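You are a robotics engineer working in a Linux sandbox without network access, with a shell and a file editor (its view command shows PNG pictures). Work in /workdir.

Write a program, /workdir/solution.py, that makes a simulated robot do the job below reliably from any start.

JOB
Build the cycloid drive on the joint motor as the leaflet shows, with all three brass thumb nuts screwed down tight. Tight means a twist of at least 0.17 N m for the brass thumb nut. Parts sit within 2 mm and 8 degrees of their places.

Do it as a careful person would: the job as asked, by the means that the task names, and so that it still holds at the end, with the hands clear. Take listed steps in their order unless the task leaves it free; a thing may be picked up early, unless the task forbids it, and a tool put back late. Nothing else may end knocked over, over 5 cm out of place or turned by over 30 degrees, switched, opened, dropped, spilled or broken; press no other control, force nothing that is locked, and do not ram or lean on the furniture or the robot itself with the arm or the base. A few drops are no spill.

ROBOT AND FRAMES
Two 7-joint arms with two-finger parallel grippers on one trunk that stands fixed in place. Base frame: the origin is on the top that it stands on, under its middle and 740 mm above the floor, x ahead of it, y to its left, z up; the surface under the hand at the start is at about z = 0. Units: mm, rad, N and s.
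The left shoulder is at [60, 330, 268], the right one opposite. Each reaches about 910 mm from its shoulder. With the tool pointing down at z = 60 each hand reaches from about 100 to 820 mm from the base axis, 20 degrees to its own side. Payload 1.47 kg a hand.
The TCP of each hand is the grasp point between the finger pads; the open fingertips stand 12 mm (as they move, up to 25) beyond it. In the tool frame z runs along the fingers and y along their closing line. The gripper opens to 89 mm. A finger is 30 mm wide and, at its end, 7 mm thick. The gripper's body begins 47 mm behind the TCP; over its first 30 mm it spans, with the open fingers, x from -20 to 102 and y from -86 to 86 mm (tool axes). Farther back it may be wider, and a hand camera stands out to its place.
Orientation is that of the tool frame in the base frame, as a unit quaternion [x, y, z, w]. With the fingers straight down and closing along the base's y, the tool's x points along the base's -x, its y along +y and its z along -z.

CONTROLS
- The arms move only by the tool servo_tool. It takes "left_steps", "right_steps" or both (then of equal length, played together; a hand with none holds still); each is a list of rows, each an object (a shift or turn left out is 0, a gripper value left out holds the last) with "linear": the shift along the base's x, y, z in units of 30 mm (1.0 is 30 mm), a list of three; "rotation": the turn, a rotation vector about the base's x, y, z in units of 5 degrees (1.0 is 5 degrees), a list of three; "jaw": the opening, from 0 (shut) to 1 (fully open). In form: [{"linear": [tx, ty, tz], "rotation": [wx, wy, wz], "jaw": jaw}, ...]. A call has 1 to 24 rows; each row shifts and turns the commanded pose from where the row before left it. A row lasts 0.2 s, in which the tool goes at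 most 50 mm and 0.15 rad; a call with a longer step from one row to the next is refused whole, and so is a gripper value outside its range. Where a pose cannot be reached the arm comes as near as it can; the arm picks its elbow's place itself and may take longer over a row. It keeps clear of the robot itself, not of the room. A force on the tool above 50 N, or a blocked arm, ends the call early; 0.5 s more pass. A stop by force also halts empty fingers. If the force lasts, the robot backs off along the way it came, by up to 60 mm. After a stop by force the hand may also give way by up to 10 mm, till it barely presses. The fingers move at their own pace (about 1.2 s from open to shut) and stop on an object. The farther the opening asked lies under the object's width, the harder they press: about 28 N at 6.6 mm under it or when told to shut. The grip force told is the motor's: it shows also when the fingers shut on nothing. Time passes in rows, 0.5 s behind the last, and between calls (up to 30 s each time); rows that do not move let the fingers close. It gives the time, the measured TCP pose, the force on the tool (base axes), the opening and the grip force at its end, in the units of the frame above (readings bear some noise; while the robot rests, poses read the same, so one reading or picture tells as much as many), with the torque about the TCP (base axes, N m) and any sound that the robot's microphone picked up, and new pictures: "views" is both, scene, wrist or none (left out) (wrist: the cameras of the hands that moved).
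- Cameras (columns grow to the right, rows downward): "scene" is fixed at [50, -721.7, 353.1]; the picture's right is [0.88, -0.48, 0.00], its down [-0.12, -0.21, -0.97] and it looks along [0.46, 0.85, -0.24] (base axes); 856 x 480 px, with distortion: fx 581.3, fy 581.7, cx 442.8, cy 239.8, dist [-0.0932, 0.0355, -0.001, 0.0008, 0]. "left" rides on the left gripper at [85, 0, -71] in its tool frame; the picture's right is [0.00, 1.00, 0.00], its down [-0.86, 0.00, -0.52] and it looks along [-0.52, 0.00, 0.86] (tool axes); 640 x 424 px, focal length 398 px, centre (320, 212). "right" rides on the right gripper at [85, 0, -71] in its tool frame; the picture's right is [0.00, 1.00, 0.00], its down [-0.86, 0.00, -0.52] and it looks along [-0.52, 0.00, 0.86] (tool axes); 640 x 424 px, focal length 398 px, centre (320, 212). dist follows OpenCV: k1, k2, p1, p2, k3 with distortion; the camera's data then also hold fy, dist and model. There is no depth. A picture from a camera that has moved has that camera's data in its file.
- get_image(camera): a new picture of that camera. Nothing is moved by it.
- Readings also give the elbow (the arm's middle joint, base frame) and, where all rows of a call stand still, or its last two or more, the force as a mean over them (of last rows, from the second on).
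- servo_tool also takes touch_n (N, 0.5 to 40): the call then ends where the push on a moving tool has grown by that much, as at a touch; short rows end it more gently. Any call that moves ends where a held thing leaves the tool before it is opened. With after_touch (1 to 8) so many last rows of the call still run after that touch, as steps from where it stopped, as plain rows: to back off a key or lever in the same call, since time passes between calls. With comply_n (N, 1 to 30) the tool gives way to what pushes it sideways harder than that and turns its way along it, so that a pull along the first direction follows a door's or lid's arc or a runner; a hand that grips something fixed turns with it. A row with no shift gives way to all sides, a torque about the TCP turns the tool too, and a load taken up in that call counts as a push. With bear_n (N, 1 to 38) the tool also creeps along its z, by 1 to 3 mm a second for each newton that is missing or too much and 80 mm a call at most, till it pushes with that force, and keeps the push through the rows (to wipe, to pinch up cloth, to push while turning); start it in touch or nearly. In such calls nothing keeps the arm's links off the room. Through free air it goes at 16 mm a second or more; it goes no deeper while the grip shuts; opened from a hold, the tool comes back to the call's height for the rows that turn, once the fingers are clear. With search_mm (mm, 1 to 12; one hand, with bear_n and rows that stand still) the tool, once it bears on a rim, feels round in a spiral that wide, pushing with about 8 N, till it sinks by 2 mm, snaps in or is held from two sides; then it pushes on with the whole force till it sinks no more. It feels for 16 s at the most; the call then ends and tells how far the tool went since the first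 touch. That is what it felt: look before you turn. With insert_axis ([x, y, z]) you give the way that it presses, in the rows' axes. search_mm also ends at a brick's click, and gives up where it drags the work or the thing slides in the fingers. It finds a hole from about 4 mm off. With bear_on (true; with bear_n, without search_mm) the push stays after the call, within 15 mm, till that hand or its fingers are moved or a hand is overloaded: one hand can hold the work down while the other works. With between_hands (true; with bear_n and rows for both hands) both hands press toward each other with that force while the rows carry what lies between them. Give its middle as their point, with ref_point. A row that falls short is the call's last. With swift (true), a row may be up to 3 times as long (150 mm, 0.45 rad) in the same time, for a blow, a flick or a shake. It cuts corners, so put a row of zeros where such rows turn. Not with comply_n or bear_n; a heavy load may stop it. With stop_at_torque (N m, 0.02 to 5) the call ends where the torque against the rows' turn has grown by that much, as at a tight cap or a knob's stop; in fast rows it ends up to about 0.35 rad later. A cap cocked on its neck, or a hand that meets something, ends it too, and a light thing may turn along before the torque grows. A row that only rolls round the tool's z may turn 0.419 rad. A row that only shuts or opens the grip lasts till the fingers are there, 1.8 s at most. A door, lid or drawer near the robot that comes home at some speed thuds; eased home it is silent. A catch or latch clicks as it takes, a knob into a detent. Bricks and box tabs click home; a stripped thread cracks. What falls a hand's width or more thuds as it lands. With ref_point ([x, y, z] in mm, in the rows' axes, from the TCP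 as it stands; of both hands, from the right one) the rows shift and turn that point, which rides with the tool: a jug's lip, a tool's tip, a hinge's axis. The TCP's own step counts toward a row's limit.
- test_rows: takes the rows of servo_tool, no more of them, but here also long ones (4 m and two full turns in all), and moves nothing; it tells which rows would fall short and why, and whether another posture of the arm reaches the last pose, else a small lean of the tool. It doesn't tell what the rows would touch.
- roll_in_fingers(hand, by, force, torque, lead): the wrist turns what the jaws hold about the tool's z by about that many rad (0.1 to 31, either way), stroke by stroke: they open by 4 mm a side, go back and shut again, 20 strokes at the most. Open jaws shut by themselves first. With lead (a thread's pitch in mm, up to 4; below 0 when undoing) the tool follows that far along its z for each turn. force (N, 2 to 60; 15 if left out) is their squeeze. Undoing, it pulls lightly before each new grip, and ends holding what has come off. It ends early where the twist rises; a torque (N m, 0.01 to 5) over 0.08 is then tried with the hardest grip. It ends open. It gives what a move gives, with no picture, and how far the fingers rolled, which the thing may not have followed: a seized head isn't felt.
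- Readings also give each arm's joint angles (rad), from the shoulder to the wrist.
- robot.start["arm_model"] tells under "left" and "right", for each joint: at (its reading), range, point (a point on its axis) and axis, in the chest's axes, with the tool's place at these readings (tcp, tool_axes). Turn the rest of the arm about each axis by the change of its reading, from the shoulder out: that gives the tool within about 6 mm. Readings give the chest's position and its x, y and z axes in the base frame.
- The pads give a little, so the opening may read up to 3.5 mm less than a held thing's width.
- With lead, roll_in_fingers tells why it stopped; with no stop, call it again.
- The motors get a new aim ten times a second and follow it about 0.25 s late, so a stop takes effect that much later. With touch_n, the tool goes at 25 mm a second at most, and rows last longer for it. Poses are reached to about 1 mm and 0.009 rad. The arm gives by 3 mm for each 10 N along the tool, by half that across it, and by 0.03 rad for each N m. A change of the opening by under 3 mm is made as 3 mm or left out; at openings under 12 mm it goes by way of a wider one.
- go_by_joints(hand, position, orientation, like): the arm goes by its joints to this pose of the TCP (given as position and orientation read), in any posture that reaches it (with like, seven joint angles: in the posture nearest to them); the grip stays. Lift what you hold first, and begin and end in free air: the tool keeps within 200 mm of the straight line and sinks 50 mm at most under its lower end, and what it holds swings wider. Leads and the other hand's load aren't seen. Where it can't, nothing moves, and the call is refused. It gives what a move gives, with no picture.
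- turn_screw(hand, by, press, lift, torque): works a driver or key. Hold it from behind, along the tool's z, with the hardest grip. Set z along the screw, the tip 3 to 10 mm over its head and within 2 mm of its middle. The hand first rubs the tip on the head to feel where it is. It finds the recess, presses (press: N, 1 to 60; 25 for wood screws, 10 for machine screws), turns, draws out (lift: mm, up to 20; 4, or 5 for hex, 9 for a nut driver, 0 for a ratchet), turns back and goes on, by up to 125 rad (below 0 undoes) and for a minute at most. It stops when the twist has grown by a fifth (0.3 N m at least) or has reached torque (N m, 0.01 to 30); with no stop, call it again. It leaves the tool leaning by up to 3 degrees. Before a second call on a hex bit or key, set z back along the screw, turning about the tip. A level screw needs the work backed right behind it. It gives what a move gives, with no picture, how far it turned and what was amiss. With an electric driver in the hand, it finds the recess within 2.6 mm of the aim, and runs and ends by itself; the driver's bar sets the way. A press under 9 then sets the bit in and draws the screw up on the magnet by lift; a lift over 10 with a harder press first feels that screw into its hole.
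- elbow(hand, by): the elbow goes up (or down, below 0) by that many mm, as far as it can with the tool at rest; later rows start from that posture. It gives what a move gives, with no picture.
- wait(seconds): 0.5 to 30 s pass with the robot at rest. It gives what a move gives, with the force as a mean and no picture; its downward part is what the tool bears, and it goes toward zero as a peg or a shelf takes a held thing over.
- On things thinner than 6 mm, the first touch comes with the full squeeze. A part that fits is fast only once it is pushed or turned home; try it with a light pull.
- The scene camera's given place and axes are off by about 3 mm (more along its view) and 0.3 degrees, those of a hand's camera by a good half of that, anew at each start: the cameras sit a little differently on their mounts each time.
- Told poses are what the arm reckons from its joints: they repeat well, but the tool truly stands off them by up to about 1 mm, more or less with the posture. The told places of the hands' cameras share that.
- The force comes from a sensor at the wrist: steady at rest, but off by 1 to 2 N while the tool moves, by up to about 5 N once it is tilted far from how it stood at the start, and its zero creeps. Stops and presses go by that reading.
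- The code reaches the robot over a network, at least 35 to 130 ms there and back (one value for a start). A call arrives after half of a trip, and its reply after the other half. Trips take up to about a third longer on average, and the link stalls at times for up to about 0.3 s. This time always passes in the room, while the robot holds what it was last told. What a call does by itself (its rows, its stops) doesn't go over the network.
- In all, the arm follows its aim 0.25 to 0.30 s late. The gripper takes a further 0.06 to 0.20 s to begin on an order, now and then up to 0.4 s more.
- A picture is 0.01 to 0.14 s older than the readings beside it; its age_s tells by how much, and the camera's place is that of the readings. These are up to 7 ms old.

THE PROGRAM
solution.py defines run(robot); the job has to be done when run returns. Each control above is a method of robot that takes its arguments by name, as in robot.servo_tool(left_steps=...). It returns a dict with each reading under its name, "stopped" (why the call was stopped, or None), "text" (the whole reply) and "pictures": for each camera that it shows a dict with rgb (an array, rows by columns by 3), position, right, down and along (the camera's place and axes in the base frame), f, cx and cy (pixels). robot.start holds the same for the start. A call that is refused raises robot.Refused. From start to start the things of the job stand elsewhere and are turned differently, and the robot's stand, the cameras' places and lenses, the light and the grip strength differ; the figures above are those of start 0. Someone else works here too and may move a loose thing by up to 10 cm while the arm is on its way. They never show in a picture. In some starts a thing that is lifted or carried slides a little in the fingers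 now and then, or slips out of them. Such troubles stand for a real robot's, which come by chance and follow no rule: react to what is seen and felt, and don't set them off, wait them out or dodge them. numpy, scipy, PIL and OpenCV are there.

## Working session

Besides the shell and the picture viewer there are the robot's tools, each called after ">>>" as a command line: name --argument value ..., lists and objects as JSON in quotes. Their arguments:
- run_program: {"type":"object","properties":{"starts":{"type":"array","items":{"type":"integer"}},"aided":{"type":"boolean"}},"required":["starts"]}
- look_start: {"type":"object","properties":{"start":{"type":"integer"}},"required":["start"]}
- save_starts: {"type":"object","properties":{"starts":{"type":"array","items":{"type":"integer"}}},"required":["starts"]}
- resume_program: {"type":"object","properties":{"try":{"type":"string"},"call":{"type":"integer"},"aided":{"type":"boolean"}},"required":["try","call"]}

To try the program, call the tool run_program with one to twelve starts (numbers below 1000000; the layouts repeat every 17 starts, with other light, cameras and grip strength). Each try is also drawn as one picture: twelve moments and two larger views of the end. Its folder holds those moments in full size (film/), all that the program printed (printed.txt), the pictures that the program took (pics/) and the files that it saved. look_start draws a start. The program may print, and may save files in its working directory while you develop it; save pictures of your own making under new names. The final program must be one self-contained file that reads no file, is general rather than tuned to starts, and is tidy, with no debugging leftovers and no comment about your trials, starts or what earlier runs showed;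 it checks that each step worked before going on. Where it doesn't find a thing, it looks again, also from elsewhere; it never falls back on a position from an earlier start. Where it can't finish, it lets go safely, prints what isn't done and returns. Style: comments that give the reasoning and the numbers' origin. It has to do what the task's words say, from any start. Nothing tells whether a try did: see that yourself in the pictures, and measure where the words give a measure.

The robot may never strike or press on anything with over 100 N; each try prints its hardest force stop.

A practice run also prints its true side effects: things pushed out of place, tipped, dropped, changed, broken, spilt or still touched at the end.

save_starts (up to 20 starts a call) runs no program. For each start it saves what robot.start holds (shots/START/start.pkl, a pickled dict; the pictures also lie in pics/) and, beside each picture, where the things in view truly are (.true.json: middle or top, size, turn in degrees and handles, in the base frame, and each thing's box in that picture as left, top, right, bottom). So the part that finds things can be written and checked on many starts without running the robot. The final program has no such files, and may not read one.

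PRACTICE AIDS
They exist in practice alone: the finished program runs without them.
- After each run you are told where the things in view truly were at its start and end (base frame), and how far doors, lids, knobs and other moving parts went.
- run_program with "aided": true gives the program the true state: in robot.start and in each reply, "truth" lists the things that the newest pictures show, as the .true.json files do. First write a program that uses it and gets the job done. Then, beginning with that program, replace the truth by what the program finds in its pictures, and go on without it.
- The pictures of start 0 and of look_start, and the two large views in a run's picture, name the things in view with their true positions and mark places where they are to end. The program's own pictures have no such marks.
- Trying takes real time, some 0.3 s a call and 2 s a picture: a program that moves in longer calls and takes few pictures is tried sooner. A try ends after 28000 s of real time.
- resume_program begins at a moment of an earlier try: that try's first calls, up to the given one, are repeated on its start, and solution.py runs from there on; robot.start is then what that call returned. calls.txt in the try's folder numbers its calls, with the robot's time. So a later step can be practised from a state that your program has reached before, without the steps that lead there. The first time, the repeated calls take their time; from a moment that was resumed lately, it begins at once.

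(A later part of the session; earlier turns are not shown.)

```bash
cd /workdir/dev; sed -n 420,560p p6_job.py; cat tail.py; cat exp_rollers.py; cat mk.sh brief.sh seg.sh ed.py
```

```text
        A part that lands on top of its pin feels its way on. The cover would be levered round in the fingers by that,
        as its holes are far out, so it is lifted and tried one step of the arm further to each side.
        """
        kind, hover, wide = seat.kind, arm.pose(), seat.name == 'cover'
        for *aside, turn in NUDGES if wide else NUDGES[:1] * 2:
            self.measure(arm, 1, 6, (.4, .4, 3, 0, .004))  # on the way it may have slid down in the fingers
            yaw = hover[3] + (wrap(seat.heading - arm.held.heading - hover[3], kind.period) if kind.period else 0)
            down = self.hand_for(arm.held, seat, yaw + turn) + [*aside, 0, 0, 0]
            entry = raised(down, kind.entry + 5 - kind.seat)
            if not arm.go([raised(down, max(hover[2], entry[2]) - down[2]), entry], step=5, touch_n=6):
                arm.home_in(entry)
                arm.shift([0, 0, down[2] - 3 - arm.place[2]], step=1.5 if wide else 3, touch_n=4)
            if arm.place[2] > down[2] + 2.5 and not wide:
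                arm.read(self.robot.servo_tool(**{arm.side + '_steps': [{}] * 4}, bear_n=12, search_mm=3), anew=True)
            off = arm.place - down[:3]
            if -6 < off[2] <= 2.5 and np.hypot(*off[:2]) < 4:  # deeper or farther off, it sank beside its pin
                return True
            arm.shift([0, 0, hover[2] - arm.place[2]], step=10)
        return False

    def roll(self, arm, by, torque):
        """Turns the nut with the hardest grip, along its M6 x 1 thread. Tells whether it took the torque.

        The hand sinks with the lead even while the pads slip, and fingertips that rubbed on the cover would feign a twist.
        """
        lowest = NUT_HOME + tip_reach(KINDS['nut'].width) + 1.5
        if arm.place[2] < lowest + 2.5:
            arm.shift([0, 0, lowest + 3.5 - arm.place[2]])
        reply = self.robot.roll_in_fingers(hand=arm.side, by=by, force=60, torque=torque, lead=1)
        stopped = arm.read(reply, anew=True) or ''
        slipped = re.search(r'about ([\d.]+) N m', stopped)
        return arm.place[2] > lowest and ('rose to the torque' in stopped or bool(slipped) and float(slipped[1]) >= torque)

    def screw_down(self, arm):
        """Runs the nut down its 6 turns till it takes a little over the torque asked. Tells whether it did."""
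        arm.held = None
        tight = any(self.roll(arm, 25, TIGHT + .01) for _ in range(7))
        self.roll(arm, 6, .25)  # a margin: as much more as the pads can give, which for a weak grip is about 0.2 N m
        return tight

    def sits(self, arm, seat):
        """The part as it is seen on its seat, or None. In doubt, the hand looks again from another side."""
        for turn in (0, -.7 * np.sign(arm.yaw - arm.outward(seat.place))):
            arm.go([np.r_[arm.aim[0][:2], 170 if seat.name == 'hub' else 150, arm.pose()[3] + turn, 0]], step=20)
            part, share = seat.located([arm.look()], 1, (.5, .5, 2, 0, .05))
            if share > .35 and abs(part.place[2] - seat.place[2]) < 3:
                return Part(seat.name, seat.place, part.axes)
        return None

    def put_on(self, arm, at, yaw):
        """Brings the held part to its place on the motor and leaves it there. Gives it as it is seen to sit, or None."""
        name, kind = arm.held.name, arm.held.kind
        self.measure(arm, 3, 0, (1, .5, .3, 0, .05), kind.period / 2)
        seat = Part(name, placed(np.r_[at, kind.seat], arm.motor), attitude(arm.motor[3] + yaw))
        if not (self.carry(arm, seat) and self.insert(arm, seat)):
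            return None
        if name == 'nut':
            tight = self.screw_down(arm)
            seat = Part(name, np.r_[seat.place[:2], NUT_HOME], seat.axes)
        else:
            arm.jaws(kind.width + 5)
        part = self.sits(arm, seat)
        if not part:
            raise Missed
        self.slack += name == 'nut' and not tight
        return part

    def build(self, name, at, yaw=0.):
        """Puts one part on the motor; at and yaw are its place in the motor's frame."""
        for _ in range(14):
            try:
                arm = self.pick(name)
                if not arm:
                    continue
                # Only a part that was taken squarely from the table sits in the fingers as it has to on the motor.
                square = arm.held.pose[4] < .1 and abs(arm.pose()[4]) < .1 and abs(arm.held.middle[0]) < 3 and not arm.held.astray
                part = square and self.put_on(arm, at, yaw)
                if part:
                    self.built.append(part)
                    self.wanted[name] -= 1
                    return part
                self.set_aside(arm)
            except Missed:
                self.survey()
        raise Trouble(f'the {name} could not be put in its place')

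    def assemble(self):
        for arm in self.arms[::-1]:  # the right one first: it starts in the middle, in the left one's way
            self.park(arm)
        self.survey()
        for pin in PINS:
            self.build('roller', pin)
        # Along the cam the disc has a hollow against the rollers; it turns back by a seventh of the cam's turn.
        cam = bearing(self.cam)
        self.build('small bearing', ECCENTRIC * unit(cam))
        disc = self.build('disc', ECCENTRIC * unit(cam), (np.pi - cam) / 7)
        self.build('hub', (0, 0), disc.heading - self.motor[3])  # its pins go into the holes, one in each lobe
        self.build('large bearing', (0, 0))
        self.build('cover', (0, 0))
        for post in POSTS:
            self.build('nut', post)
        if self.slack:
            raise Trouble(f'{self.slack} of the nuts did not take {TIGHT} N m')

    def clear_hands(self):
        """Puts down what a hand still holds, where it is if there is no better place, and parks it."""
        arm = self.busy
        if arm:
            with suppress(Trouble, Missed):
                if arm.held:
                    self.set_aside(arm)
            with suppress(Missed):
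                if arm.held:
                    arm.shift([0, 0, -arm.place[2]], step=5, touch_n=3)
                    arm.jaws(arm.span + 6)
            self.park(arm)


def run(robot):
    job = Job(robot)
    try:
        job.assemble()
        print('The drive is built and its three nuts are tight.')
    except (Trouble, robot.Refused) as trouble:
        print(f'Not finished: {trouble}. Still to be put on:', {name: count for name, count in job.wanted.items() if count})
    with suppress(robot.Refused):
        job.clear_hands()


# ======== development logging
import pickle, time, sys
np.set_printoptions(suppress=True, precision=2, linewidth=200)
LOG=open('log.txt','w'); PICS={}; TRUTH={}; STATE={'t':0,'n':0}
def log(*a): print(f"[{STATE['n']} {STATE['t']:.0f}]",*a,file=LOG,flush=True)
def _wrap(owner,name,show):
    f=owner[name] if isinstance(owner,dict) else getattr(owner,name)
    def g(*a,**k):
        try: r=f(*a,**k)
        except (Missed,Trouble) as e:
            if not getattr(e,'told',0): log(name,'RAISED',repr(e)); e.told=1
            raise
        m=show(r,*a,**k)
        if m is not None: log(name,m)
        return r
    if isinstance(owner,dict): owner[name]=g
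    else: setattr(owner,name,g)
class Spy:
    def __init__(s,r): s.r=r; s.start=r.start; s.Refused=r.Refused
    def __getattr__(s,n):
        def f(**k):
            try: o=getattr(s.r,n)(**k)
            except s.Refused as e: log('REFUSED',n,e); raise
            STATE['t']=o.get('t',STATE['t']); STATE['n']+=1
            for t in o.get('truth',[]) or []: TRUTH[t['name'],tuple(t['centre']),t['yaw'],t.get('tilt')]=dict(t,n=STATE['n'])
            side=k.get('hand') or ('left' if 'left_steps' in k else 'right')
            if 'left_elbow' in o and o['left_elbow'][1]>STATE.get('elbow',(-999,))[0]: STATE['elbow']=(o['left_elbow'][1],STATE['n'],o['left_position'])
            if side+'_finger_force' in o: STATE['grip',side]=max(STATE.get(('grip',side),0),o[side+'_finger_force'])
            if n=='get_image': STATE['pic']=o['pictures'][k['camera']]; STATE['truth']=o.get('truth')
            elif n=='test_rows':
                if 'every' not in o['text']: log('  test',side,o['text'][:110])
            elif o.get('stopped') or 'search_mm' in k or n not in('servo_tool','wait') or 'sound' in o['text']:
                log('  ',n,side,{a:b for a,b in k.items() if 'steps' not in a and a not in('hand','position','orientation','like')},o[side+'_position'],o[side+'_force'],o[side+'_gripper_width'],(o['stopped'] or '')[:90],[l for l in o['text'].split('\n') if any(w in l for w in ('sound','rolled','went'))])
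            return o
        return f
def _look(v,arm):
    p=dict(STATE['pic']); p.update(tcp=arm.place,axes=arm.axes,w=arm.opening,side=arm.side,mount=arm.mount,truth=STATE['truth']); PICS[STATE['n']]=p; v.n=STATE['n']
_wrap(Arm,'look',_look)
def _d(p): return f'{p.name}{"*"*p.astray} {p.middle} tilt {p.tilt:.2f} yaw {p.pose[3] if p.tilt>.5 else p.heading:.2f}'
def _located(r,part,views,*a,**k):
    v=views[-1]; hand=bool(np.linalg.norm(v.eye[:2]-[85,0])<8)
    PICS[v.n].setdefault('fits',[]).append((part.name,part.pose,r[0].pose,r[1],hand))
    if sys._getframe(2).f_code.co_name=='identified': return None
    return f'{"hand " if hand else ""}{_d(r[0])} d {r[0].middle-part.middle} share {r[1]:.2f}'
_wrap(Part,'located',_located)
_wrap(Part,'identified',lambda r,p,*a:f'{_d(r[0])} share {r[1]:.2f}')
_wrap(Arm,'home_in',lambda r,a,g:f'{a.place-g[:3]}' if abs((a.place-g[:3])[:2]).max()>.6 else None)
_wrap(Arm,'play',lambda r,a,*b,**k:f'{r} {a.place}' if r and 'short' in r else None)
_wrap(Workplace,'calibrate',lambda r,j,a:f'{a.side} motor {a.motor[:2]} {a.motor[3]:.4f} mount {a.mount} cam {np.degrees(bearing(j.cam)):.1f} leaflet {j.leaflet}')
_wrap(Workplace,'sort_out',lambda r,j,v:f'{len(j.loose)}/{sum(j.wanted.values())} '+' '.join(f'{p.name[:2]}({p.pose[0]:.0f},{p.pose[1]:.0f})' for p in j.loose))
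_wrap(globals(),'likeliest',lambda r,n,*a:f'{n} {np.array(r)}' if r[0]<.7 and (r[0]>.12 or r[3]<4) else None)
_wrap(Workplace,'hunt',lambda r,j,n,v:_d(j.loose[-1]) if j.loose else 'nothing')
_wrap(Workplace,'travel',lambda r,j,a,g,*b,**k:None if r else f'no {a.side} {g}')
_wrap(Picker,'approach',lambda r,j,p:_d(p)+(f' {r.arm.side} {r.pose} cost {r.cost:.1f} elbow {r.arm.elbow} swing {r.arm.swing():.0f}' if r else ' NONE'))
_wrap(Picker,'examine',lambda r,*a:'REPLAN' if r[1] is None else None)
_wrap(Picker,'pick',lambda r,j,n:f'{_d(r.held)} w {r.opening} at {r.place}' if r else 'None')
_wrap(Picker,'set_aside',lambda r,j,a:f'{_d(j.loose[-1])} hand {a.pose()}')
_wrap(Job,'carry',lambda r,j,a,s:None if r else 'False')
_wrap(Job,'insert',lambda r,j,a,s:f'{s.name} {r} yaw {a.yaw:.2f} off {a.place+a.axes@a.held.place-s.place} w {a.opening}')
_wrap(Job,'put_on',lambda r,*a:None)
_run=run
def run(robot):
    t0=time.process_time()
    try: _run(Spy(robot))
    finally:
        for p in PICS.values(): p['rgb']=cv2.imencode('.png',p['rgb'])[1]
        pickle.dump((PICS,list(TRUTH.values())),open('P.pkl','wb')); log('cpu',round(time.process_time()-t0),'grip',STATE.get(('grip','left')),STATE.get(('grip','right')),'elbow y',STATE.get('elbow'))
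# practice only: lets parts go on the way, to exercise the recovery
RNG=np.random.default_rng(int(time.time()*1000)%2**32)
_carry=Job.carry; _play=Arm.play; ARMED={'on':False,'due':False,'surveys':0}
def carry(self,arm,seat):
    ARMED['on']=ARMED['due']; ARMED['due']=False
    try: return _carry(self,arm,seat)
    finally: ARMED['on']=False
def play(self,frames,opening=None,**o):
    if not(ARMED['on'] and self.held): return _play(self,frames,opening,**o)
    ARMED['on']=False; name=self.held.name; self.held=None
    d=np.cumsum(np.linalg.norm(np.diff([self.place]+[f[0] for f in frames],axis=0),axis=1)); k=min(int(np.searchsorted(d,RNG.uniform(.15,1)*min(300,d[-1]))),len(frames)-1)
    if k>1: _play(self,frames[:k-1])
    _play(self,frames[max(k-1,0):k+1],opening=self.span+8); log('DROPPED',name,self.place); self.aim=self.place,self.axes
    raise Missed
Job.carry=carry; Arm.play=play
_survey=Job.survey
def survey(self):
    ARMED['surveys']+=1
    if ARMED['surveys']>4: raise Trouble('GAVE UP')
    _survey(self)
Job.survey=survey
_build=Job.build
def build(self,name,at,yaw=0.):
    if name not in TESTED: raise Trouble('end of test')
    ARMED.update(due=True,surveys=0)
    try: return _build(self,name,at,yaw)
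    except Trouble as e:
        log('BUILD False',name,e); self.wanted[name]-=1
Job.build=build
TESTED=['roller']
cd /workdir/dev; cat p1_base.py p2_view.py p3_shapes.py p4_survey.py p5_arm.py p6_job.py > core.py; cat core.py tail.py $1 > ../solution.py; python3 -m pyflakes core.py 2>/dev/null || python3 -c "import core"
for d in "$@"; do echo "== $d"; grep -v "   test" /workdir/runs/$d/log.txt | awk '
/calibrate/ {if (ENVIRON["CAL"]) print substr($0,1,150); next}
/sort_out/ {print $1,$2,$3,$4; next}
/left the tool|DROPPED|False|RAISED|REFUSED|REPLAN|NONE|set_aside|hunt|pick None|cpu|fell short|sound|blocked|above 50/ {print substr($0,1,190); next}
/roll_in/ {s=$0; sub(/\{.*\}/,"",s); if (ENVIRON["ROLL"]) print substr(s,1,200); next}
/ identified | located hand/ {if ($NF<0.5) print substr($0,1,150); next}
/search_mm/ {n++}
/go_by_joints/ {g++}
END {print "searches",n+0,"joints",g+0}'; done
awk -v a=$2 -v b=$3 '{n=substr($1,2)+0} n>=a && n<=b' /workdir/runs/$1/log.txt | sed 's/  */ /g' | cut -c1-${4:-170}
def sub(file,old,new,count=1):
    s=open('/workdir/dev/'+file).read()
    assert s.count(old)>=1,(file,old)
    assert count==0 or s.count(old)==count,(file,old,s.count(old))
    open('/workdir/dev/'+file,'w').write(s.replace(old,new))
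def between(file,a,b,new):
    s=open('/workdir/dev/'+file).read(); i=s.index(a); j=s.index(b,i+1) if b else len(s)
    open('/workdir/dev/'+file,'w').write(s[:i]+new+s[j:])
```

```bash
cd /workdir/dev; cat p2_view.py p3_shapes.py
```

```text
# ---------------------------------------------------------------- pictures

class View:
    """A picture of a hand camera, scaled so that the grey table reads 1 in all three colours."""

    def __init__(self, picture, place, axes, opening, mount):
        rgb = picture['rgb'].astype(np.float32)
        plain = (np.ptp(rgb, axis=2) < .25 * rgb.max(2)) & (rgb.min(2) > 30)
        grey = np.median(rgb[plain][::7], 0) if plain.mean() > .02 else rgb.mean() + 1
        self.image = cv2.GaussianBlur(rgb / grey, (0, 0), .6)
        self.focal, self.centre = picture['f'], np.array([picture['cx'], picture['cy']]) - .5
        self.hand = place, axes
        self.remount(mount)
        self.free = np.zeros(rgb.shape[:2], np.uint8)
        self.free[3:-3, 3:-3] = 1
        for box in finger_boxes(opening)[:6]:
            self.block(place + lattice(box[:2], box[2:4], box[4:]).reshape(-1, 3) @ axes.T, self.free)

    def remount(self, mount):
        """mount: how far the camera is off its nominal place, in its own axes (mm, mrad)."""
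        place, axes = self.hand
        self.eye = place + axes @ (CAMERA_PLACE + CAMERA_AXES @ mount[:3])
        self.axes = axes @ CAMERA_AXES @ spin(mount[3:] / 1000)

    def in_hand(self):
        """Goes over to the hand frame, in which a held part stands still."""
        place, axes = self.hand
        self.eye, self.axes = (self.eye - place) @ axes, axes.T @ self.axes
        return self

    def project(self, points):
        seen = (points - self.eye) @ self.axes
        return seen[..., :2] / np.maximum(seen[..., 2:], 1.) * self.focal + self.centre

    def ground(self, pixels, z):
        rays = np.c_[(pixels - self.centre) / self.focal, np.ones(len(pixels))] @ self.axes.T
        return self.eye + rays * (z - self.eye[2]) / np.minimum(rays[:, 2:], -.05)

    def block(self, corners, mask):
        """Clears from the mask what lies behind the convex body with these corners."""
        corners = corners[(corners - self.eye) @ self.axes[:, 2] > 15]
        if len(corners) > 2:
            cv2.fillConvexPoly(mask, cv2.convexHull(self.project(corners).round().astype(np.int32)), 0)

    def warmth(self):
        """About 0.5 on bronze, brass and orange, 0 on grey, -0.5 on blue, whatever the shade."""
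        return (self.image[..., 0] - self.image[..., 2]) / (self.image.sum(2) + .25)

    def hued(self, least, most):
        """Mask of the strongly coloured pixels with a hue between these (degrees)."""
        hue, saturation, value = cv2.split(cv2.cvtColor(self.image, cv2.COLOR_RGB2HSV))
        return (hue > least) & (hue < most) & (saturation > .5) & (value > .25)


def sample(image, pixels):
    flat = pixels.reshape(-1, 2).astype(np.float32)
    rows = np.resize(flat, (len(flat) // 1024 + 1, 1024, 2))  # remap takes no very long rows
    values = cv2.remap(image, rows, None, cv2.INTER_LINEAR)
    return values.reshape(-1, *image.shape[2:])[:len(flat)].reshape(*pixels.shape[:-1], *image.shape[2:])


# ---------------------------------------------------------------- shapes, and fitting them to pictures

# How the inner side of an edge differs from the outer: weights of red, green and blue, and whether the sign is known.
WARM, BLUE, RED = (1, 0, -1, 1), (-1, 0, 1, 1), (1, -1, 0, 1)
DARK, LIGHT, STEEL = (-.33, -.33, -.33, 1), (.33, .33, .33, 1), (.33, .33, .33, 0)

PINS = 40 * unit(np.arange(8) * TURN / 8)
POSTS = 63 * unit(np.arange(3) * TURN / 3)
HUB_PINS = 21 * unit(np.arange(7) * TURN / 7)
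ECCENTRIC = 3.


def edges(points, outward, look, rise=0., along=None):
    """One row for each point of an edge: its place, the way out of the body, the edge's direction and its look."""
    outward = np.c_[outward, np.full(len(points), rise)]
    along = np.cross([0, 0, 1], outward) if along is None else np.broadcast_to(along, points.shape)
    return np.c_[points, outward, along, np.tile(look, (len(points), 1))]


def curve_normals(curve):
    step = np.roll(curve, -1, 0) - np.roll(curve, 1, 0)
    return step[:, ::-1] * [1, -1] / np.linalg.norm(step, axis=1)[:, None]


def outline(curve, bottom, top, look, eye, ends=slice(None)):
    """Silhouette of a prism on an anticlockwise curve: the rims where just one of wall and end face shows."""
    curve, outward, rows = curve[ends], curve_normals(curve)[ends], []
    facing = ((eye[:2] - curve) * outward).sum(1) > 0
    for z, rise in ((bottom, -1), (top, 1)):
        rim = facing != ((eye[2] - z) * rise > 0)
        rows.append(edges(np.c_[curve, np.full(len(curve), z)], outward, look, rise / 2)[rim])
    return np.concatenate(rows)


def circle(radius, centre=(0, 0)):
    return centre + radius * unit(np.linspace(0, TURN, int(12 + 2.5 * abs(radius)), endpoint=False))


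def ring(radius, z, look, eye, up=True):
    """A circle on a face that looks up, or down if not up or at z = 0. With a radius below 0 the look lies outside it."""
    curve = circle(radius)
    rows = edges(np.c_[curve, np.full(len(curve), z)], curve / radius, look)
    return rows[:len(rows) if (eye[2] - z) * (1 if z and up else -1) > .2 * np.hypot(*eye[:2]) else 0]


def flanks(centre, radius, bottom, top, look, eye):
    """The two straight edges of a cylinder's silhouette; none where it is seen nearly end on."""
    to_eye = eye[:2] - centre
    distance = np.hypot(*to_eye)
    count = int((top - bottom) / 2.5 + 2) if distance > radius + .15 * abs(eye[2] - top) else 0
    outward = unit(bearing(to_eye) + np.repeat([-1, 1], count) * np.arccos(min(radius / distance, 1)))
    return edges(np.c_[centre + radius * outward, np.tile(np.linspace(bottom, top, count), 2)], outward, look, along=[0, 0, 1])


def barrel(radius, bottom, top, look, eye, centre=(0, 0)):
    """The whole silhouette of a cylinder."""
    return np.r_[outline(circle(radius, centre), bottom, top, look, eye), flanks(centre, radius, bottom + 1, top - 1, look, eye)]


def unhidden(rows, eye, cylinders):
    """Those edge points that none of the cylinders (x, y, radius, bottom, top) hides."""
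    rows, (x, y, radius, bottom, top) = np.concatenate(rows), np.array(cylinders, float).T
    start = rows[:, None, :3] + .8 * rows[:, None, 3:6] + .002 * (eye - rows[:, None, :3])
    ray, offset = eye - start, np.c_[x, y] - start[..., :2]
    enter, leave = np.sort([(z - start[..., 2]) / (ray[..., 2] + 1e-9) for z in (bottom, top)], 0).clip(0, 1)
    nearest = np.clip((offset * ray[..., :2]).sum(2) / (ray[..., :2] ** 2).sum(2), enter, leave)
    miss = np.linalg.norm(offset - nearest[..., None] * ray[..., :2], axis=2)
    return rows[~((leave > enter) & (miss < radius)).any(1)]


def motor_shape(eye):
    side = np.c_[np.full(28, 75.), np.linspace(-71, 71, 28)]
    plate = np.concatenate([side @ spin([0, 0, k * TURN / 4])[:2, :2].T for k in range(4)])
    deck = outline(circle(72), 38, 45.3, LIGHT, eye)
    behind = deck[:, :3] + (deck[:, :3] - eye) * (4 - deck[:, 2:3]) / (deck[:, 2:3] - eye[2])
    beyond = abs(behind[:, :2]).max(1) - 75
    deck[beyond > 0, 9:] = STEEL
    rows = [outline(plate, 0, 4, DARK, eye), deck[abs(beyond) > 3]]
    rows += [flanks(pin, 3, 48, 59, STEEL, eye) for pin in PINS] + [flanks(post, 6, 48, 67, STEEL, eye) for post in POSTS]
    return unhidden(rows, eye, [(0, 0, 72, 38, 45.3), (0, 0, 9, 46, 77)] + [(*pin, 3, 46, 63) for pin in PINS]
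                    + [(*post, 6, 46, 71) for post in POSTS] + [(*post, 3, 71, 89) for post in POSTS])


def cam_shape(eye):
    """The flanks and the near half of the top's rim; the foot is lost in its own shadow."""
    rim = ring(6.4, 59.3, LIGHT, eye)
    return np.r_[flanks((0, 0), 6.4, 47, 59, STEEL, eye), rim[rim[:, :2] @ eye[:2] > 0]]


def roller_shape(eye):
    return np.concatenate([barrel(6.7, .7, 13.2, WARM, eye)] + [ring(3.9, z, DARK, eye) for z in (0, 14)])


def nut_shape(eye):
    rows = [barrel(11.45, 4.8, 12.9, WARM, eye), barrel(7.8, .4, 4, WARM, eye), ring(7.6, 0, STEEL, eye)]
    return unhidden(rows + [ring(3.5, z, DARK, eye) for z in (0, 13)], eye, [(0, 0, 11.4, 4, 12.5), (0, 0, 7.6, .4, 5)])


def bearing_shape(eye, radius, height, seal, colour):
    return np.concatenate([barrel(radius - .2, .6, height - .8, STEEL, eye)]
                          + [ring(rim, z, colour, eye) for rim in (-seal[0], seal[1]) for z in (0, height)])


def small_bearing_shape(eye):
    return bearing_shape(eye, 11, 14, (8, 9.6), RED)


def large_bearing_shape(eye):
    return bearing_shape(eye, 18.5, 10, (14.3, 16.3), BLUE)


def lobes():
    """The cycloid that runs round eight rollers of radius 7 on the pin circle, with a lobe along x."""
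    angle = np.linspace(0, TURN, 140, endpoint=False)
    path = 40 * unit(angle) + ECCENTRIC * unit(8 * angle)
    normal = 40 * unit(angle) + 8 * ECCENTRIC * unit(8 * angle)
    return path - 7.65 * normal / np.linalg.norm(normal, axis=1)[:, None]


def disc_shape(eye):
    return unhidden([outline(lobes(), 0, 7.7, WARM, eye), ring(14.5, 18, STEEL, eye)], eye, [(0, 0, 14.8, 8, 18)])


def hub_shape(eye):
    rows = [barrel(26.8, 16, 20.5, STEEL, eye), ring(26.4, 21, STEEL, eye), ring(11, 50, STEEL, eye)]
    if eye[2] > .7 * np.hypot(*eye[:2]):
        rows += [flanks((0, 0), 12, 24, 47, STEEL, eye)] + [barrel(2.5, .6, 17, DARK, eye, pin) for pin in HUB_PINS]
    else:  # toppled: the pins are left out, as their turn is not known
        rows += [barrel(12, 21, 49.5, STEEL, eye), ring(26.4, 16, STEEL, eye, up=False)]
    return unhidden(rows, eye, [(0, 0, 26.8, 15.5, 20.9), (0, 0, 11.8, 21, 49.5)])


def cover_shape(eye):
    along = np.linspace(28, 61, 14)
    edge = np.c_[along, np.interp(along, [28, 63], [14.7, 10.2])]
    arm = np.r_[edge * [1, -1], [63, 0] + 10.2 * unit(np.linspace(-1.4, 1.4, 13)), edge[::-1]]
    rows = [outline(arm @ attitude(k * TURN / 3)[:2, :2].T, 0, 6, BLUE, eye, slice(1, -1)) for k in range(3)]
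    return np.r_[unhidden(rows, eye, [(0, 0, 24.3, 0, 18)]), ring(24.3, 18, STEEL, eye), ring(18.9, 18, STEEL, eye)]


def sighted(view, shape, pose):
    """The shape's edge points that the view shows: place on the thing, pixel, outward normal in the picture, look."""
    rows = shape((view.eye - pose[:3]) @ attitude(*pose[3:]))
    pixels, out, ahead = (view.project(placed(rows[:, :3] + shift, pose)) for shift in (0, .2 * rows[:, 3:6], .2 * rows[:, 6:9]))
    normals = (ahead - pixels)[:, ::-1] * [1, -1]
    normals *= np.sign((normals * (out - pixels)).sum(1))[:, None] / (np.linalg.norm(normals, axis=1)[:, None] + 1e-9)
    shown = (sample(view.free, pixels + 3 * normals) > 0) & (sample(view.free, pixels - 3 * normals) > 0)
    return rows[shown, :3], pixels[shown], normals[shown], rows[shown, 9:]


def contrast(view, pixels, normals, looks, span=1.):
    """How well the step across each pixel fits its look. The last axis but one of pixels runs over the edge points."""
    step = ((sample(view.image, pixels - span * normals) - sample(view.image, pixels + span * normals)) * looks[:, :3]).sum(-1)
    return np.where(looks[:, 3] > 0, step, abs(step))


def nearest_edges(view, pixels, normals, looks, reach):
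    """Distance along the normals to the best edge within reach (px), and its strength; 0 where there is none."""
    offsets = np.arange(-reach - .5, reach + .6, .5)
    steps = contrast(view, pixels + offsets[:, None, None] * normals, normals, looks)
    best = steps.argmax(0)
    middle = np.clip(best, 1, len(offsets) - 2)
    before, peak, after = (steps[middle + k, np.arange(len(best))] for k in (-1, 0, 1))
    shift = offsets[middle] + .25 * np.clip((before - after) / np.minimum(before - 2 * peak + after, -1e-6), -1, 1)
    return shift, np.where(best == middle, peak, 0)


FAINT = .02  # the least step that counts as an edge: a few times the grain of a blurred picture


def search(views, shape, poses, reach, depth=0., step=1.):
    """That one of the poses, shifted by up to reach sideways and depth in z, at which the shape's edges show best."""
    side = np.arange(-reach, reach + step / 2, step)
    shifts, found = lattice(side, side, np.arange(-depth, depth + 1, 2 * step)).reshape(-1, 1, 3), []
    for pose in poses:
        scores = 0
        for view in views:
            points, _, normals, looks = sighted(view, shape, pose)
            if len(points):
                span = max(1.5, .7 * step * view.focal / np.linalg.norm(view.eye - pose[:3]))
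                steps = contrast(view, view.project(placed(points, pose) + shifts), normals, looks, span)
                scores = scores + np.tanh(steps / (5 * FAINT)).sum(1) / (len(points) + 10)
        found.append((np.max(scores), *(pose[:3] + shifts[np.argmax(scores), 0]), *pose[3:]))
    return np.array(max(found)[1:])


def settle(views, shape, values, spread, arrange, reaches):
    """Robust least squares on the edges. arrange(values) sets the views up and gives the pose; spread is the prior.

    Blur makes a body look a little larger or smaller all round. That swell is fitted too, or it would pass for nearness.
    """
    first = values = np.r_[values, 0.]
    prior = np.r_[spread, .7] ** -2.
    for reach in reaches:
        pose = arrange(values[:-1])
        sights = [sighted(view, shape, pose) for view in views]
        shift, strength = np.concatenate([nearest_edges(view, *sight[1:], reach) for view, sight in zip(views, sights)], 1)
        shift -= values[-1]
        slopes = []
        for nudge in np.diag(np.minimum(spread, .01)):
            pose = arrange(values[:-1] + nudge)
            slopes.append(np.concatenate([((view.project(placed(points, pose)) - pixels) * normals).sum(1)
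                                          for view, (points, pixels, normals, _) in zip(views, sights)]) / nudge.sum())
        slopes = np.array(slopes + [np.ones(len(shift))])
        # Neighbouring points err alike, so they count as fewer than they are.
        weight = np.clip(strength / FAINT - 1, 0, 2) / (1 + (shift / (.35 * reach)) ** 2) * 2 / np.sqrt(len(shift) + 4)
        values = values + np.linalg.solve((slopes * weight) @ slopes.T + np.diag(prior),
                                          (slopes * weight) @ shift + (first - values) * prior)
    arrange(values[:-1])
    return values[:-1], ((strength > 2 * FAINT) & (abs(shift) < 1.2)).sum() / (len(shift) + 5)


def calibrate(views, motor):
    """The motor's pose and the camera's true mount, from views all round the motor."""
    def arrange(values):
        for view in views:
            view.remount(values[4:])
        return values[:4]

    spread = np.array([10, 10, .001, .1, 2, 2, 2, 3, 3, 3])
    values, share = settle(views, motor_shape, np.r_[motor, np.zeros(6)], spread, arrange, (16, 12, 9, 7, 5, 4, 3, 3, 2, 2, 2, 2))
    return values[:4], values[4:], share


def find_cam(views, motor):
    """The direction in which the cam stands off the motor's axis, in the motor's frame."""
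    def pose(angle):
        return np.r_[placed(np.r_[ECCENTRIC * unit(angle[0]), 0], motor), 0]

    tries = [settle(views, cam_shape, np.array([angle]), np.array([.5]), pose, (3, 3, 2, 2)) for angle in np.arange(12) * TURN / 12]
    return max(tries, key=lambda result: result[1])[0][0]


# ---------------------------------------------------------------- parts

# shape: its edges; solids: cylinders that hold it; width and grip: the diameter and height at which it is gripped;
# ledge: the top of what is wider below that; period: the turn after which it looks the same; entry and seat: the
# height of its underside where it first has to fit and where it rests; rests: the leans at which it lies still.
Kind = namedtuple('Kind', 'shape solids width grip ledge period entry seat rests')
COVER_SOLIDS = [(0, 0, 24.5, 0, 18), (0, 0, 29, 0, 6)] \
    + [(*(post * at / 63), radius, 0, 6) for post in POSTS for at, radius in ((32, 16), (48, 13.5), (63, 10.5))]
EITHER_END = (0, TURN / 4)  # rollers and bearings are the same both ways up
KINDS = {
    'roller': Kind(roller_shape, [(0, 0, 7, 0, 14)], 14, 7, 0, 0, 63, 46, EITHER_END),
    'small bearing': Kind(small_bearing_shape, [(0, 0, 11, 0, 14)], 22, 7, 0, 0, 60, 46, EITHER_END),
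    'disc': Kind(disc_shape, [(0, 0, 36, 0, 8), (0, 0, 15, 0, 18)], 30, 14, 8, TURN / 7, 60, 46, (0,)),
    'hub': Kind(hub_shape, [(0, 0, 27, 0, 21), (0, 0, 12, 0, 50)], 24, 36, 21, TURN / 7, 64, 48, (0, 2.05, np.pi)),
    'large bearing': Kind(large_bearing_shape, [(0, 0, 18.5, 0, 10)], 37, 5, 0, 0, 98, 69, EITHER_END),
    'cover': Kind(cover_shape, COVER_SOLIDS, 49, 12.5, 6, TURN / 3, 89, 71, (0,)),
    'nut': Kind(nut_shape, [(0, 0, 11.75, 4.5, 13), (0, 0, 8, 0, 4.5)], 23.5, 7.5, 0, 0, 89, 82.3, (0, TURN / 4, np.pi)),
}
PLATE_SOLIDS = [(x, y, 16, 0, 6) for x, y in product(range(-60, 61, 15), repeat=2) if 60 in (abs(x), abs(y))] \
    + [(x, y, 8, 0, 7) for x, y in product((-68, 68), repeat=2)]
MOTOR_SOLIDS = PLATE_SOLIDS + [(0, 0, 72, 0, 46), (0, 0, 9.5, 46, 60), (0, 0, 3, 46, 77)] \
    + [(*pin, 3, 46, 63) for pin in PINS] + [(*post, radius, 46, top) for post in POSTS for radius, top in ((6, 71), (3, 89))]


def solids_at(solids, pose):
    solids = np.array(solids, float)
    base = placed(solids[:, [0, 1, 3]], pose)
    return np.c_[base[:, :2], solids[:, 2], base[:, 2], solids[:, 4] + pose[2]]


class Part:
    """A part at a pose of its underside's middle. One that is astray may lie on top of something, and askew."""

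    def __init__(self, name, place, axes, astray=False):
        self.name, self.kind, self.astray = name, KINDS[name], astray
        self.place, self.axes, self.pose = place, axes, pose_of(place, axes)
        self.middle = place + self.kind.grip * axes[:, 2]  # the point that the fingers take between them
        self.heading, self.views = bearing(axes[:, 0]), []  # close views of it, as long as nothing has touched it
        self.tilt = min(self.pose[4], np.pi - self.pose[4]) if self.kind.rests is EITHER_END else self.pose[4]

    @classmethod
    def resting(cls, name, spot, yaw=0., lean=0., astray=False):
        """The part with its middle over the spot and its lowest point at the spot's height."""
        part = cls(name, np.zeros(3), attitude(yaw, lean))
        return cls(name, spot - np.r_[part.middle[:2], part.bottom()], part.axes, astray)

    def moved(self, place, axes):
        return Part(self.name, place + axes @ self.place, axes @ self.axes, self.astray)

    def held_at(self, place, axes):
        """The part in the frame of a hand with this place and these axes."""
        return self.moved(-place @ axes, axes.T)

    def points(self):
        return np.concatenate([drum(*solid) for solid in self.kind.solids]) @ self.axes.T + self.place

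    def bottom(self):
        return self.points()[:, 2].min()

    def solids(self):
        if self.pose[4] < .05:
            return solids_at(self.kind.solids, self.pose)
        points = self.points()
        return [(*self.middle[:2], np.linalg.norm((points - self.middle)[:, :2], axis=1).max(), *np.sort(points[:, 2])[[0, -1]])]

    def fitted(self, views, spread):
        """The part as it lies on its edges, and the share of the edges that bear it out.

        spread: how far it may be off along x, y and z, in tilt and in its turn about z.
        """
        def arrange(values):
            turn = spin(values[3:])
            return pose_of(self.middle + values[:3] + turn @ (self.place - self.middle), turn @ self.axes)

        spread = np.maximum(spread, 1e-4)[[0, 1, 2, 3, 3, 4]]
        values, share = settle(views, self.kind.shape, np.zeros(6), spread, arrange, (4, 4, 3, 3, 2, 2, 2))
        pose = arrange(values)
        return Part(self.name, pose[:3], attitude(*pose[3:]), self.astray), share

    def located(self, views, reach, spread, depth=0., turns=(0,)):
        """As fitted, after a search among these turns about the upright through its middle. A wide one is made twice."""
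        poses = [pose_of(self.middle + turn @ (self.place - self.middle), turn @ self.axes) for turn in map(attitude, turns)]
        pose = search(views, self.kind.shape, poses, reach, depth, max(reach / 9, 1))
        part, share = Part(self.name, pose[:3], attitude(*pose[3:]), self.astray).fitted(views, spread)
        return (part, share) if reach <= 9 else part.located(views, 4, spread, min(depth, 4), (-.15, 0, .15))

    def identified(self, views, reach):
        """As located, for the one of its ways of resting that fits best. A part that fell may lie in any of them."""
        results, spot = [], np.r_[self.middle[:2], self.bottom() * self.astray]
        reach *= 2.5 if self.name == 'hub' and reach > 4 else 1  # toppled, its middle lies well off that of its outline
        depth, spread = (6, (3, 3, 4, .1, .1)) if self.astray else (0, (3, 3, .4, 0, .1))
        for lean in self.kind.rests:
            # On its side a roller looks much the same a quarter turn on, so each quarter gets a fit of its own.
            for turns in [np.arange(0, self.kind.period + .01, .05)] if lean in (0, np.pi) else np.arange(24).reshape(4, 6) * TURN / 24:
                part, share = Part.resting(self.name, spot, 0, lean, self.astray).located(views, reach, spread, depth, turns)
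                results.append((share + .08 * (lean == 0), part, share))  # in doubt it stands upright, as nearly all do
        return max(results, key=lambda result: result[0])[1:]
```

```bash
cd /workdir/dev; cat p4_survey.py; ls /workdir /workdir/dev; ls -d /workdir/*/* | tail -30
```

```text
# ---------------------------------------------------------------- finding things on the table

CELL = 2.
TABLE = lattice(np.arange(20, 760, CELL), np.arange(-540, 640, CELL))
LEAFLET_SLOPE = np.tan(np.radians(64))
WALL, RIG = 600, -440  # y from the motor of the wall on the left and of another job's rig on the right


def flatten(view, layer, z):
    """The layer as seen from above on the level z, on the cells of TABLE."""
    lens = np.c_[np.eye(3, 2) * view.focal, np.r_[view.centre, 1]]
    mapping = lens @ view.axes.T @ np.c_[[0, CELL, 0], [CELL, 0, 0], np.r_[TABLE[0, 0], z] - view.eye]
    return cv2.warpPerspective(layer.astype(np.float32), mapping, TABLE.shape[1::-1], flags=cv2.WARP_INVERSE_MAP | cv2.INTER_LINEAR)


def annulus(inner, outer, order=0):
    steps = np.arange(-int(outer / CELL) - 1, int(outer / CELL) + 2) * CELL
    offset = steps[:, None] + 1j * steps
    weight = np.clip(np.minimum(abs(offset) - inner, outer - abs(offset)) / CELL + .5, 0, 1)
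    return weight / weight.sum() * np.exp(1j * order * np.angle(offset))


def ring_mean(flat, inner, outer):
    return cv2.filter2D(flat, -1, annulus(inner, outer).real)


def roundness(view, radius, z):
    """Near 1 where a circle of edges, light or dark, runs round a cell."""
    along_x, along_y = np.gradient(flatten(view, np.log(view.image.mean(2) + .1), z))
    doubled = (along_x + 1j * along_y) ** 2 / (along_x ** 2 + along_y ** 2 + .03 ** 2)
    kernel = annulus(radius - 1, radius + 1, 2)
    return cv2.filter2D(doubled.real, -1, kernel.real) + cv2.filter2D(doubled.imag, -1, kernel.imag)


def best_cell(scores, masks):
    """The cell with the best mean over the views that show it; lone views count less."""
    slack = np.ones((3, 3), np.uint8)  # the views agree to about one cell
    total = sum(cv2.dilate(score, slack) * mask for score, mask in zip(scores, masks))
    mean = cv2.GaussianBlur(total / (sum(masks) + .5), (0, 0), 1)
    return TABLE.reshape(-1, 2)[mean.argmax()], mean.max()


def find_motor(views):
    """The motor shows as a round deck over a black plate."""
    scores = [roundness(view, 72, 45) + ring_mean(flatten(view, view.image.mean(2) < .35, 4), 70, 90) for view in views]
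    return best_cell(scores, [ring_mean(flatten(view, view.free, 45), 0, 72) ** 2 for view in views])


def find_leaflet(views, motor):
    """Pose of the middle of the leaflet's front edge, by its two lower rows: pictures with blank paper between."""
    marks = np.array([(100, 30, 1), (100, 50, 1), (-75, 45, .5), (-120, 45, .5), (-97, 22, .5), (-97, 65, .5),
                      (175, 45, -1), (20, 45, -1), (-25, 45, -1), (-170, 45, -1)]
                     + [(across, 115, 1) for across in (-150, -50, 50, 150)]
                     + [(across, 125, -1) for across in (-195, -100, -8, 107)])  # across, height, inked or blank
    points = np.c_[marks[:, 1] / LEAFLET_SLOPE, marks[:, :2]]
    yaws = np.radians(np.arange(-12, 13, 2))
    places = lattice(np.arange(160, 320, 4), np.arange(-200, 200, 4), [0]).reshape(-1, 1, 1, 3) + [*motor[:2], 0]
    points = places + np.array([placed(points, [0, 0, 0, yaw]) for yaw in yaws])
    ink = seen = 0
    for view in views:
        mask = view.free.copy()
        view.block(drum(*motor[:2], 110, 0, 50), mask)
        darkest = view.image.min(2)
        paper = cv2.morphologyEx(darkest, cv2.MORPH_CLOSE, np.ones((91, 91)))
        layer = cv2.GaussianBlur(np.clip(2 * (1 - darkest / (paper + .01)), 0, 1), (0, 0), 4)
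        both = sample(np.dstack([layer * mask, mask]).astype(np.float32), view.project(points))
        ink, seen = ink + both[..., 0], seen + both[..., 1]
    score = ((ink + .1) / (seen + .3)) @ marks[:, 2] / 8
    i, j = np.unravel_index(score.argmax(), score.shape)
    return np.r_[places[i, 0, 0], yaws[j]]


def leaflet_points(pose):
    """The leaflet is an A3 sheet, 420 mm wide, that leans back over its own foot to a height of 265 mm."""
    across, z, back = lattice(np.linspace(-214, 214, 15), np.linspace(0, 265, 12), [0, 1]).reshape(-1, 3).T
    return placed(np.c_[np.where(back, 195 - z * 60 / 265, z / LEAFLET_SLOPE - 3), across, z], pose)


def fixed_solids(motor, leaflet):
    """Cylinders for all that stays: the robot, the motor, the leaflet as a flight of steps, the wall and the rig."""
    steps = [(back + 32, across, 40, 0, min((back + 22) * LEAFLET_SLOPE, 267))
             for back in range(0, 133, 22) for across in np.linspace(-190, 190, 11)]
    room = [(motor[0], motor[1] + WALL + 5000, 5000, 0, 2000), (motor[0] + 110, motor[1] + RIG - 200, 200, 0, 130)]
    return np.concatenate([ROBOT, solids_at(MOTOR_SOLIDS, motor), solids_at(steps, leaflet), room])


def mask_without(view, bodies):
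    """Mask of the pixels that show none of these convex bodies, nor the robot."""
    mask = view.free.copy()
    for body in bodies + [drum(*cylinder) for cylinder in ROBOT]:
        view.block(body, mask)
    return mask


def motor_bodies(motor):
    plate = placed(lattice([-76, 76], [-76, 76], [0, 4]).reshape(-1, 3), motor)
    return [plate, drum(*motor[:2], 74, 0, 46), drum(*motor[:2], 72, 46, 98)]


def seal(view, look, radius, z):
    """How much more of its colour the ring of a bearing's seal has than the steel inside and outside it."""
    flat = flatten(view, view.image @ np.float32(look[:3]) / (view.image.sum(2) + .5), z)
    steel = np.maximum(ring_mean(flat, 0, radius - 3), ring_mean(flat, radius + 3, radius + 6))
    return ring_mean(flat, radius - 1, radius + 1) - steel


def colour(view, mask, hues, inner, outer, beyond, z):
    """How much more of these hues the ring between two radii has than the table beyond a third."""
    flat = flatten(view, view.hued(*hues) * mask, z)
    return ring_mean(flat, inner, outer) - ring_mean(flat, beyond, beyond + 4)


# How much each cell looks like a part that rests at the height z; about 1 where it is in plain view. In the scaled
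# pictures bronze has a hue of 32 to 37 degrees, brass 39 to 46, the disc 13 to 27 and the cover 211 to 225.
LIKENESS = {
    'cover': lambda view, mask, z: 1.3 * colour(view, mask, (200, 240), 19, 28, 60, z + 8),
    'disc': lambda view, mask, z: 1.2 * colour(view, mask, (8, 28), 14, 33, 40, z + 6),
    'nut': lambda view, mask, z: 1.2 * colour(view, mask, (37, 55), 5, 12, 19, z + 10),
    'roller': lambda view, mask, z: 1.3 * colour(view, mask, (27, 42), 0, 7, 14, z + 7),
    'hub': lambda view, mask, z: roundness(view, 27, z + 21) + roundness(view, 12, z + 50),
    'large bearing': lambda view, mask, z:
        roundness(view, 18.5, z + 7) + roundness(view, 12, z + 10) + 5 * seal(view, BLUE, 15.2, z + 10),
    'small bearing': lambda view, mask, z:
        roundness(view, 11, z + 9) + roundness(view, 6.5, z + 14) + 5 * seal(view, RED, 8.8, z + 14),
}
BARE_STEEL = ('hub', 'large bearing', 'small bearing')  # known by round edges alone, which other things half match


def likeliest(name, views, masks, zone, z):
    """(quality, x, y, z) of the place in the zone that looks most like the part. Only at its true height do views agree."""
    _, _, radius, _, top = KINDS[name].solids[0]
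    shown = [ring_mean(flatten(view, mask, z + top), 0, radius) ** 4 * zone for view, mask in zip(views, masks)]
    place, quality = best_cell([LIKENESS[name](view, mask, z) for view, mask in zip(views, masks)], shown)
    return quality, *place, z


def mask_out(part, views, masks):
    """The views disagree by about 2 mm, so that much more is masked."""
    for (view, mask), (x, y, radius, bottom, top) in product(zip(views, masks), part.solids()):
        view.block(drum(x, y, radius + 2, bottom, top), mask)
/workdir:
dev
layouts.txt
pics
runs
shots
solution.py
start0

/workdir/dev:
base2.py
brief.sh
core.py
core_v1.py
dv.py
e.py
ed.py
exp_drops.py
exp_e2.py
exp_e3.py
exp_elbow.py
exp_hub.py
exp_probe.py
exp_reach.py
exp_rollers.py
exp_settle.py
exp_small.py
exp_stress.py
exp_survey.py
hubs.pkl
ik.py
layouts.pkl
mk.sh
model5.py
o1.txt
o2.txt
old
p1_base.py
p2_view.py
p3_shapes.py
p4_survey.py
p5_arm.py
p6_job.py
seg.sh
sheet.py
t1.py
t2.py
t_cal.py
t_cal2.py
t_dims.py
t_elbow.py
t_elbow2.py
t_elbow3.py
t_elbow4.py
t_elbow5.py
t_fit.py
t_hub.py
t_hunt.py
t_steel.py
t_survey.py
tail.py
/workdir/runs/031_start18
/workdir/runs/031_start19
/workdir/runs/031_start20
/workdir/runs/031_start21
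/workdir/runs/031_start28
/workdir/runs/031_start29
/workdir/runs/032_start28
/workdir/runs/033_start28
/workdir/runs/034_start30
/workdir/runs/034_start32
/workdir/runs/034_start33
/workdir/runs/034_start34
/workdir/shots/0
/workdir/shots/1
/workdir/shots/10
/workdir/shots/11
/workdir/shots/12
/workdir/shots/13
/workdir/shots/14
/workdir/shots/15
/workdir/shots/16
/workdir/shots/2
/workdir/shots/3
/workdir/shots/4
/workdir/shots/5
/workdir/shots/6
/workdir/shots/7
/workdir/shots/8
/workdir/shots/9
/workdir/start0/pics
```

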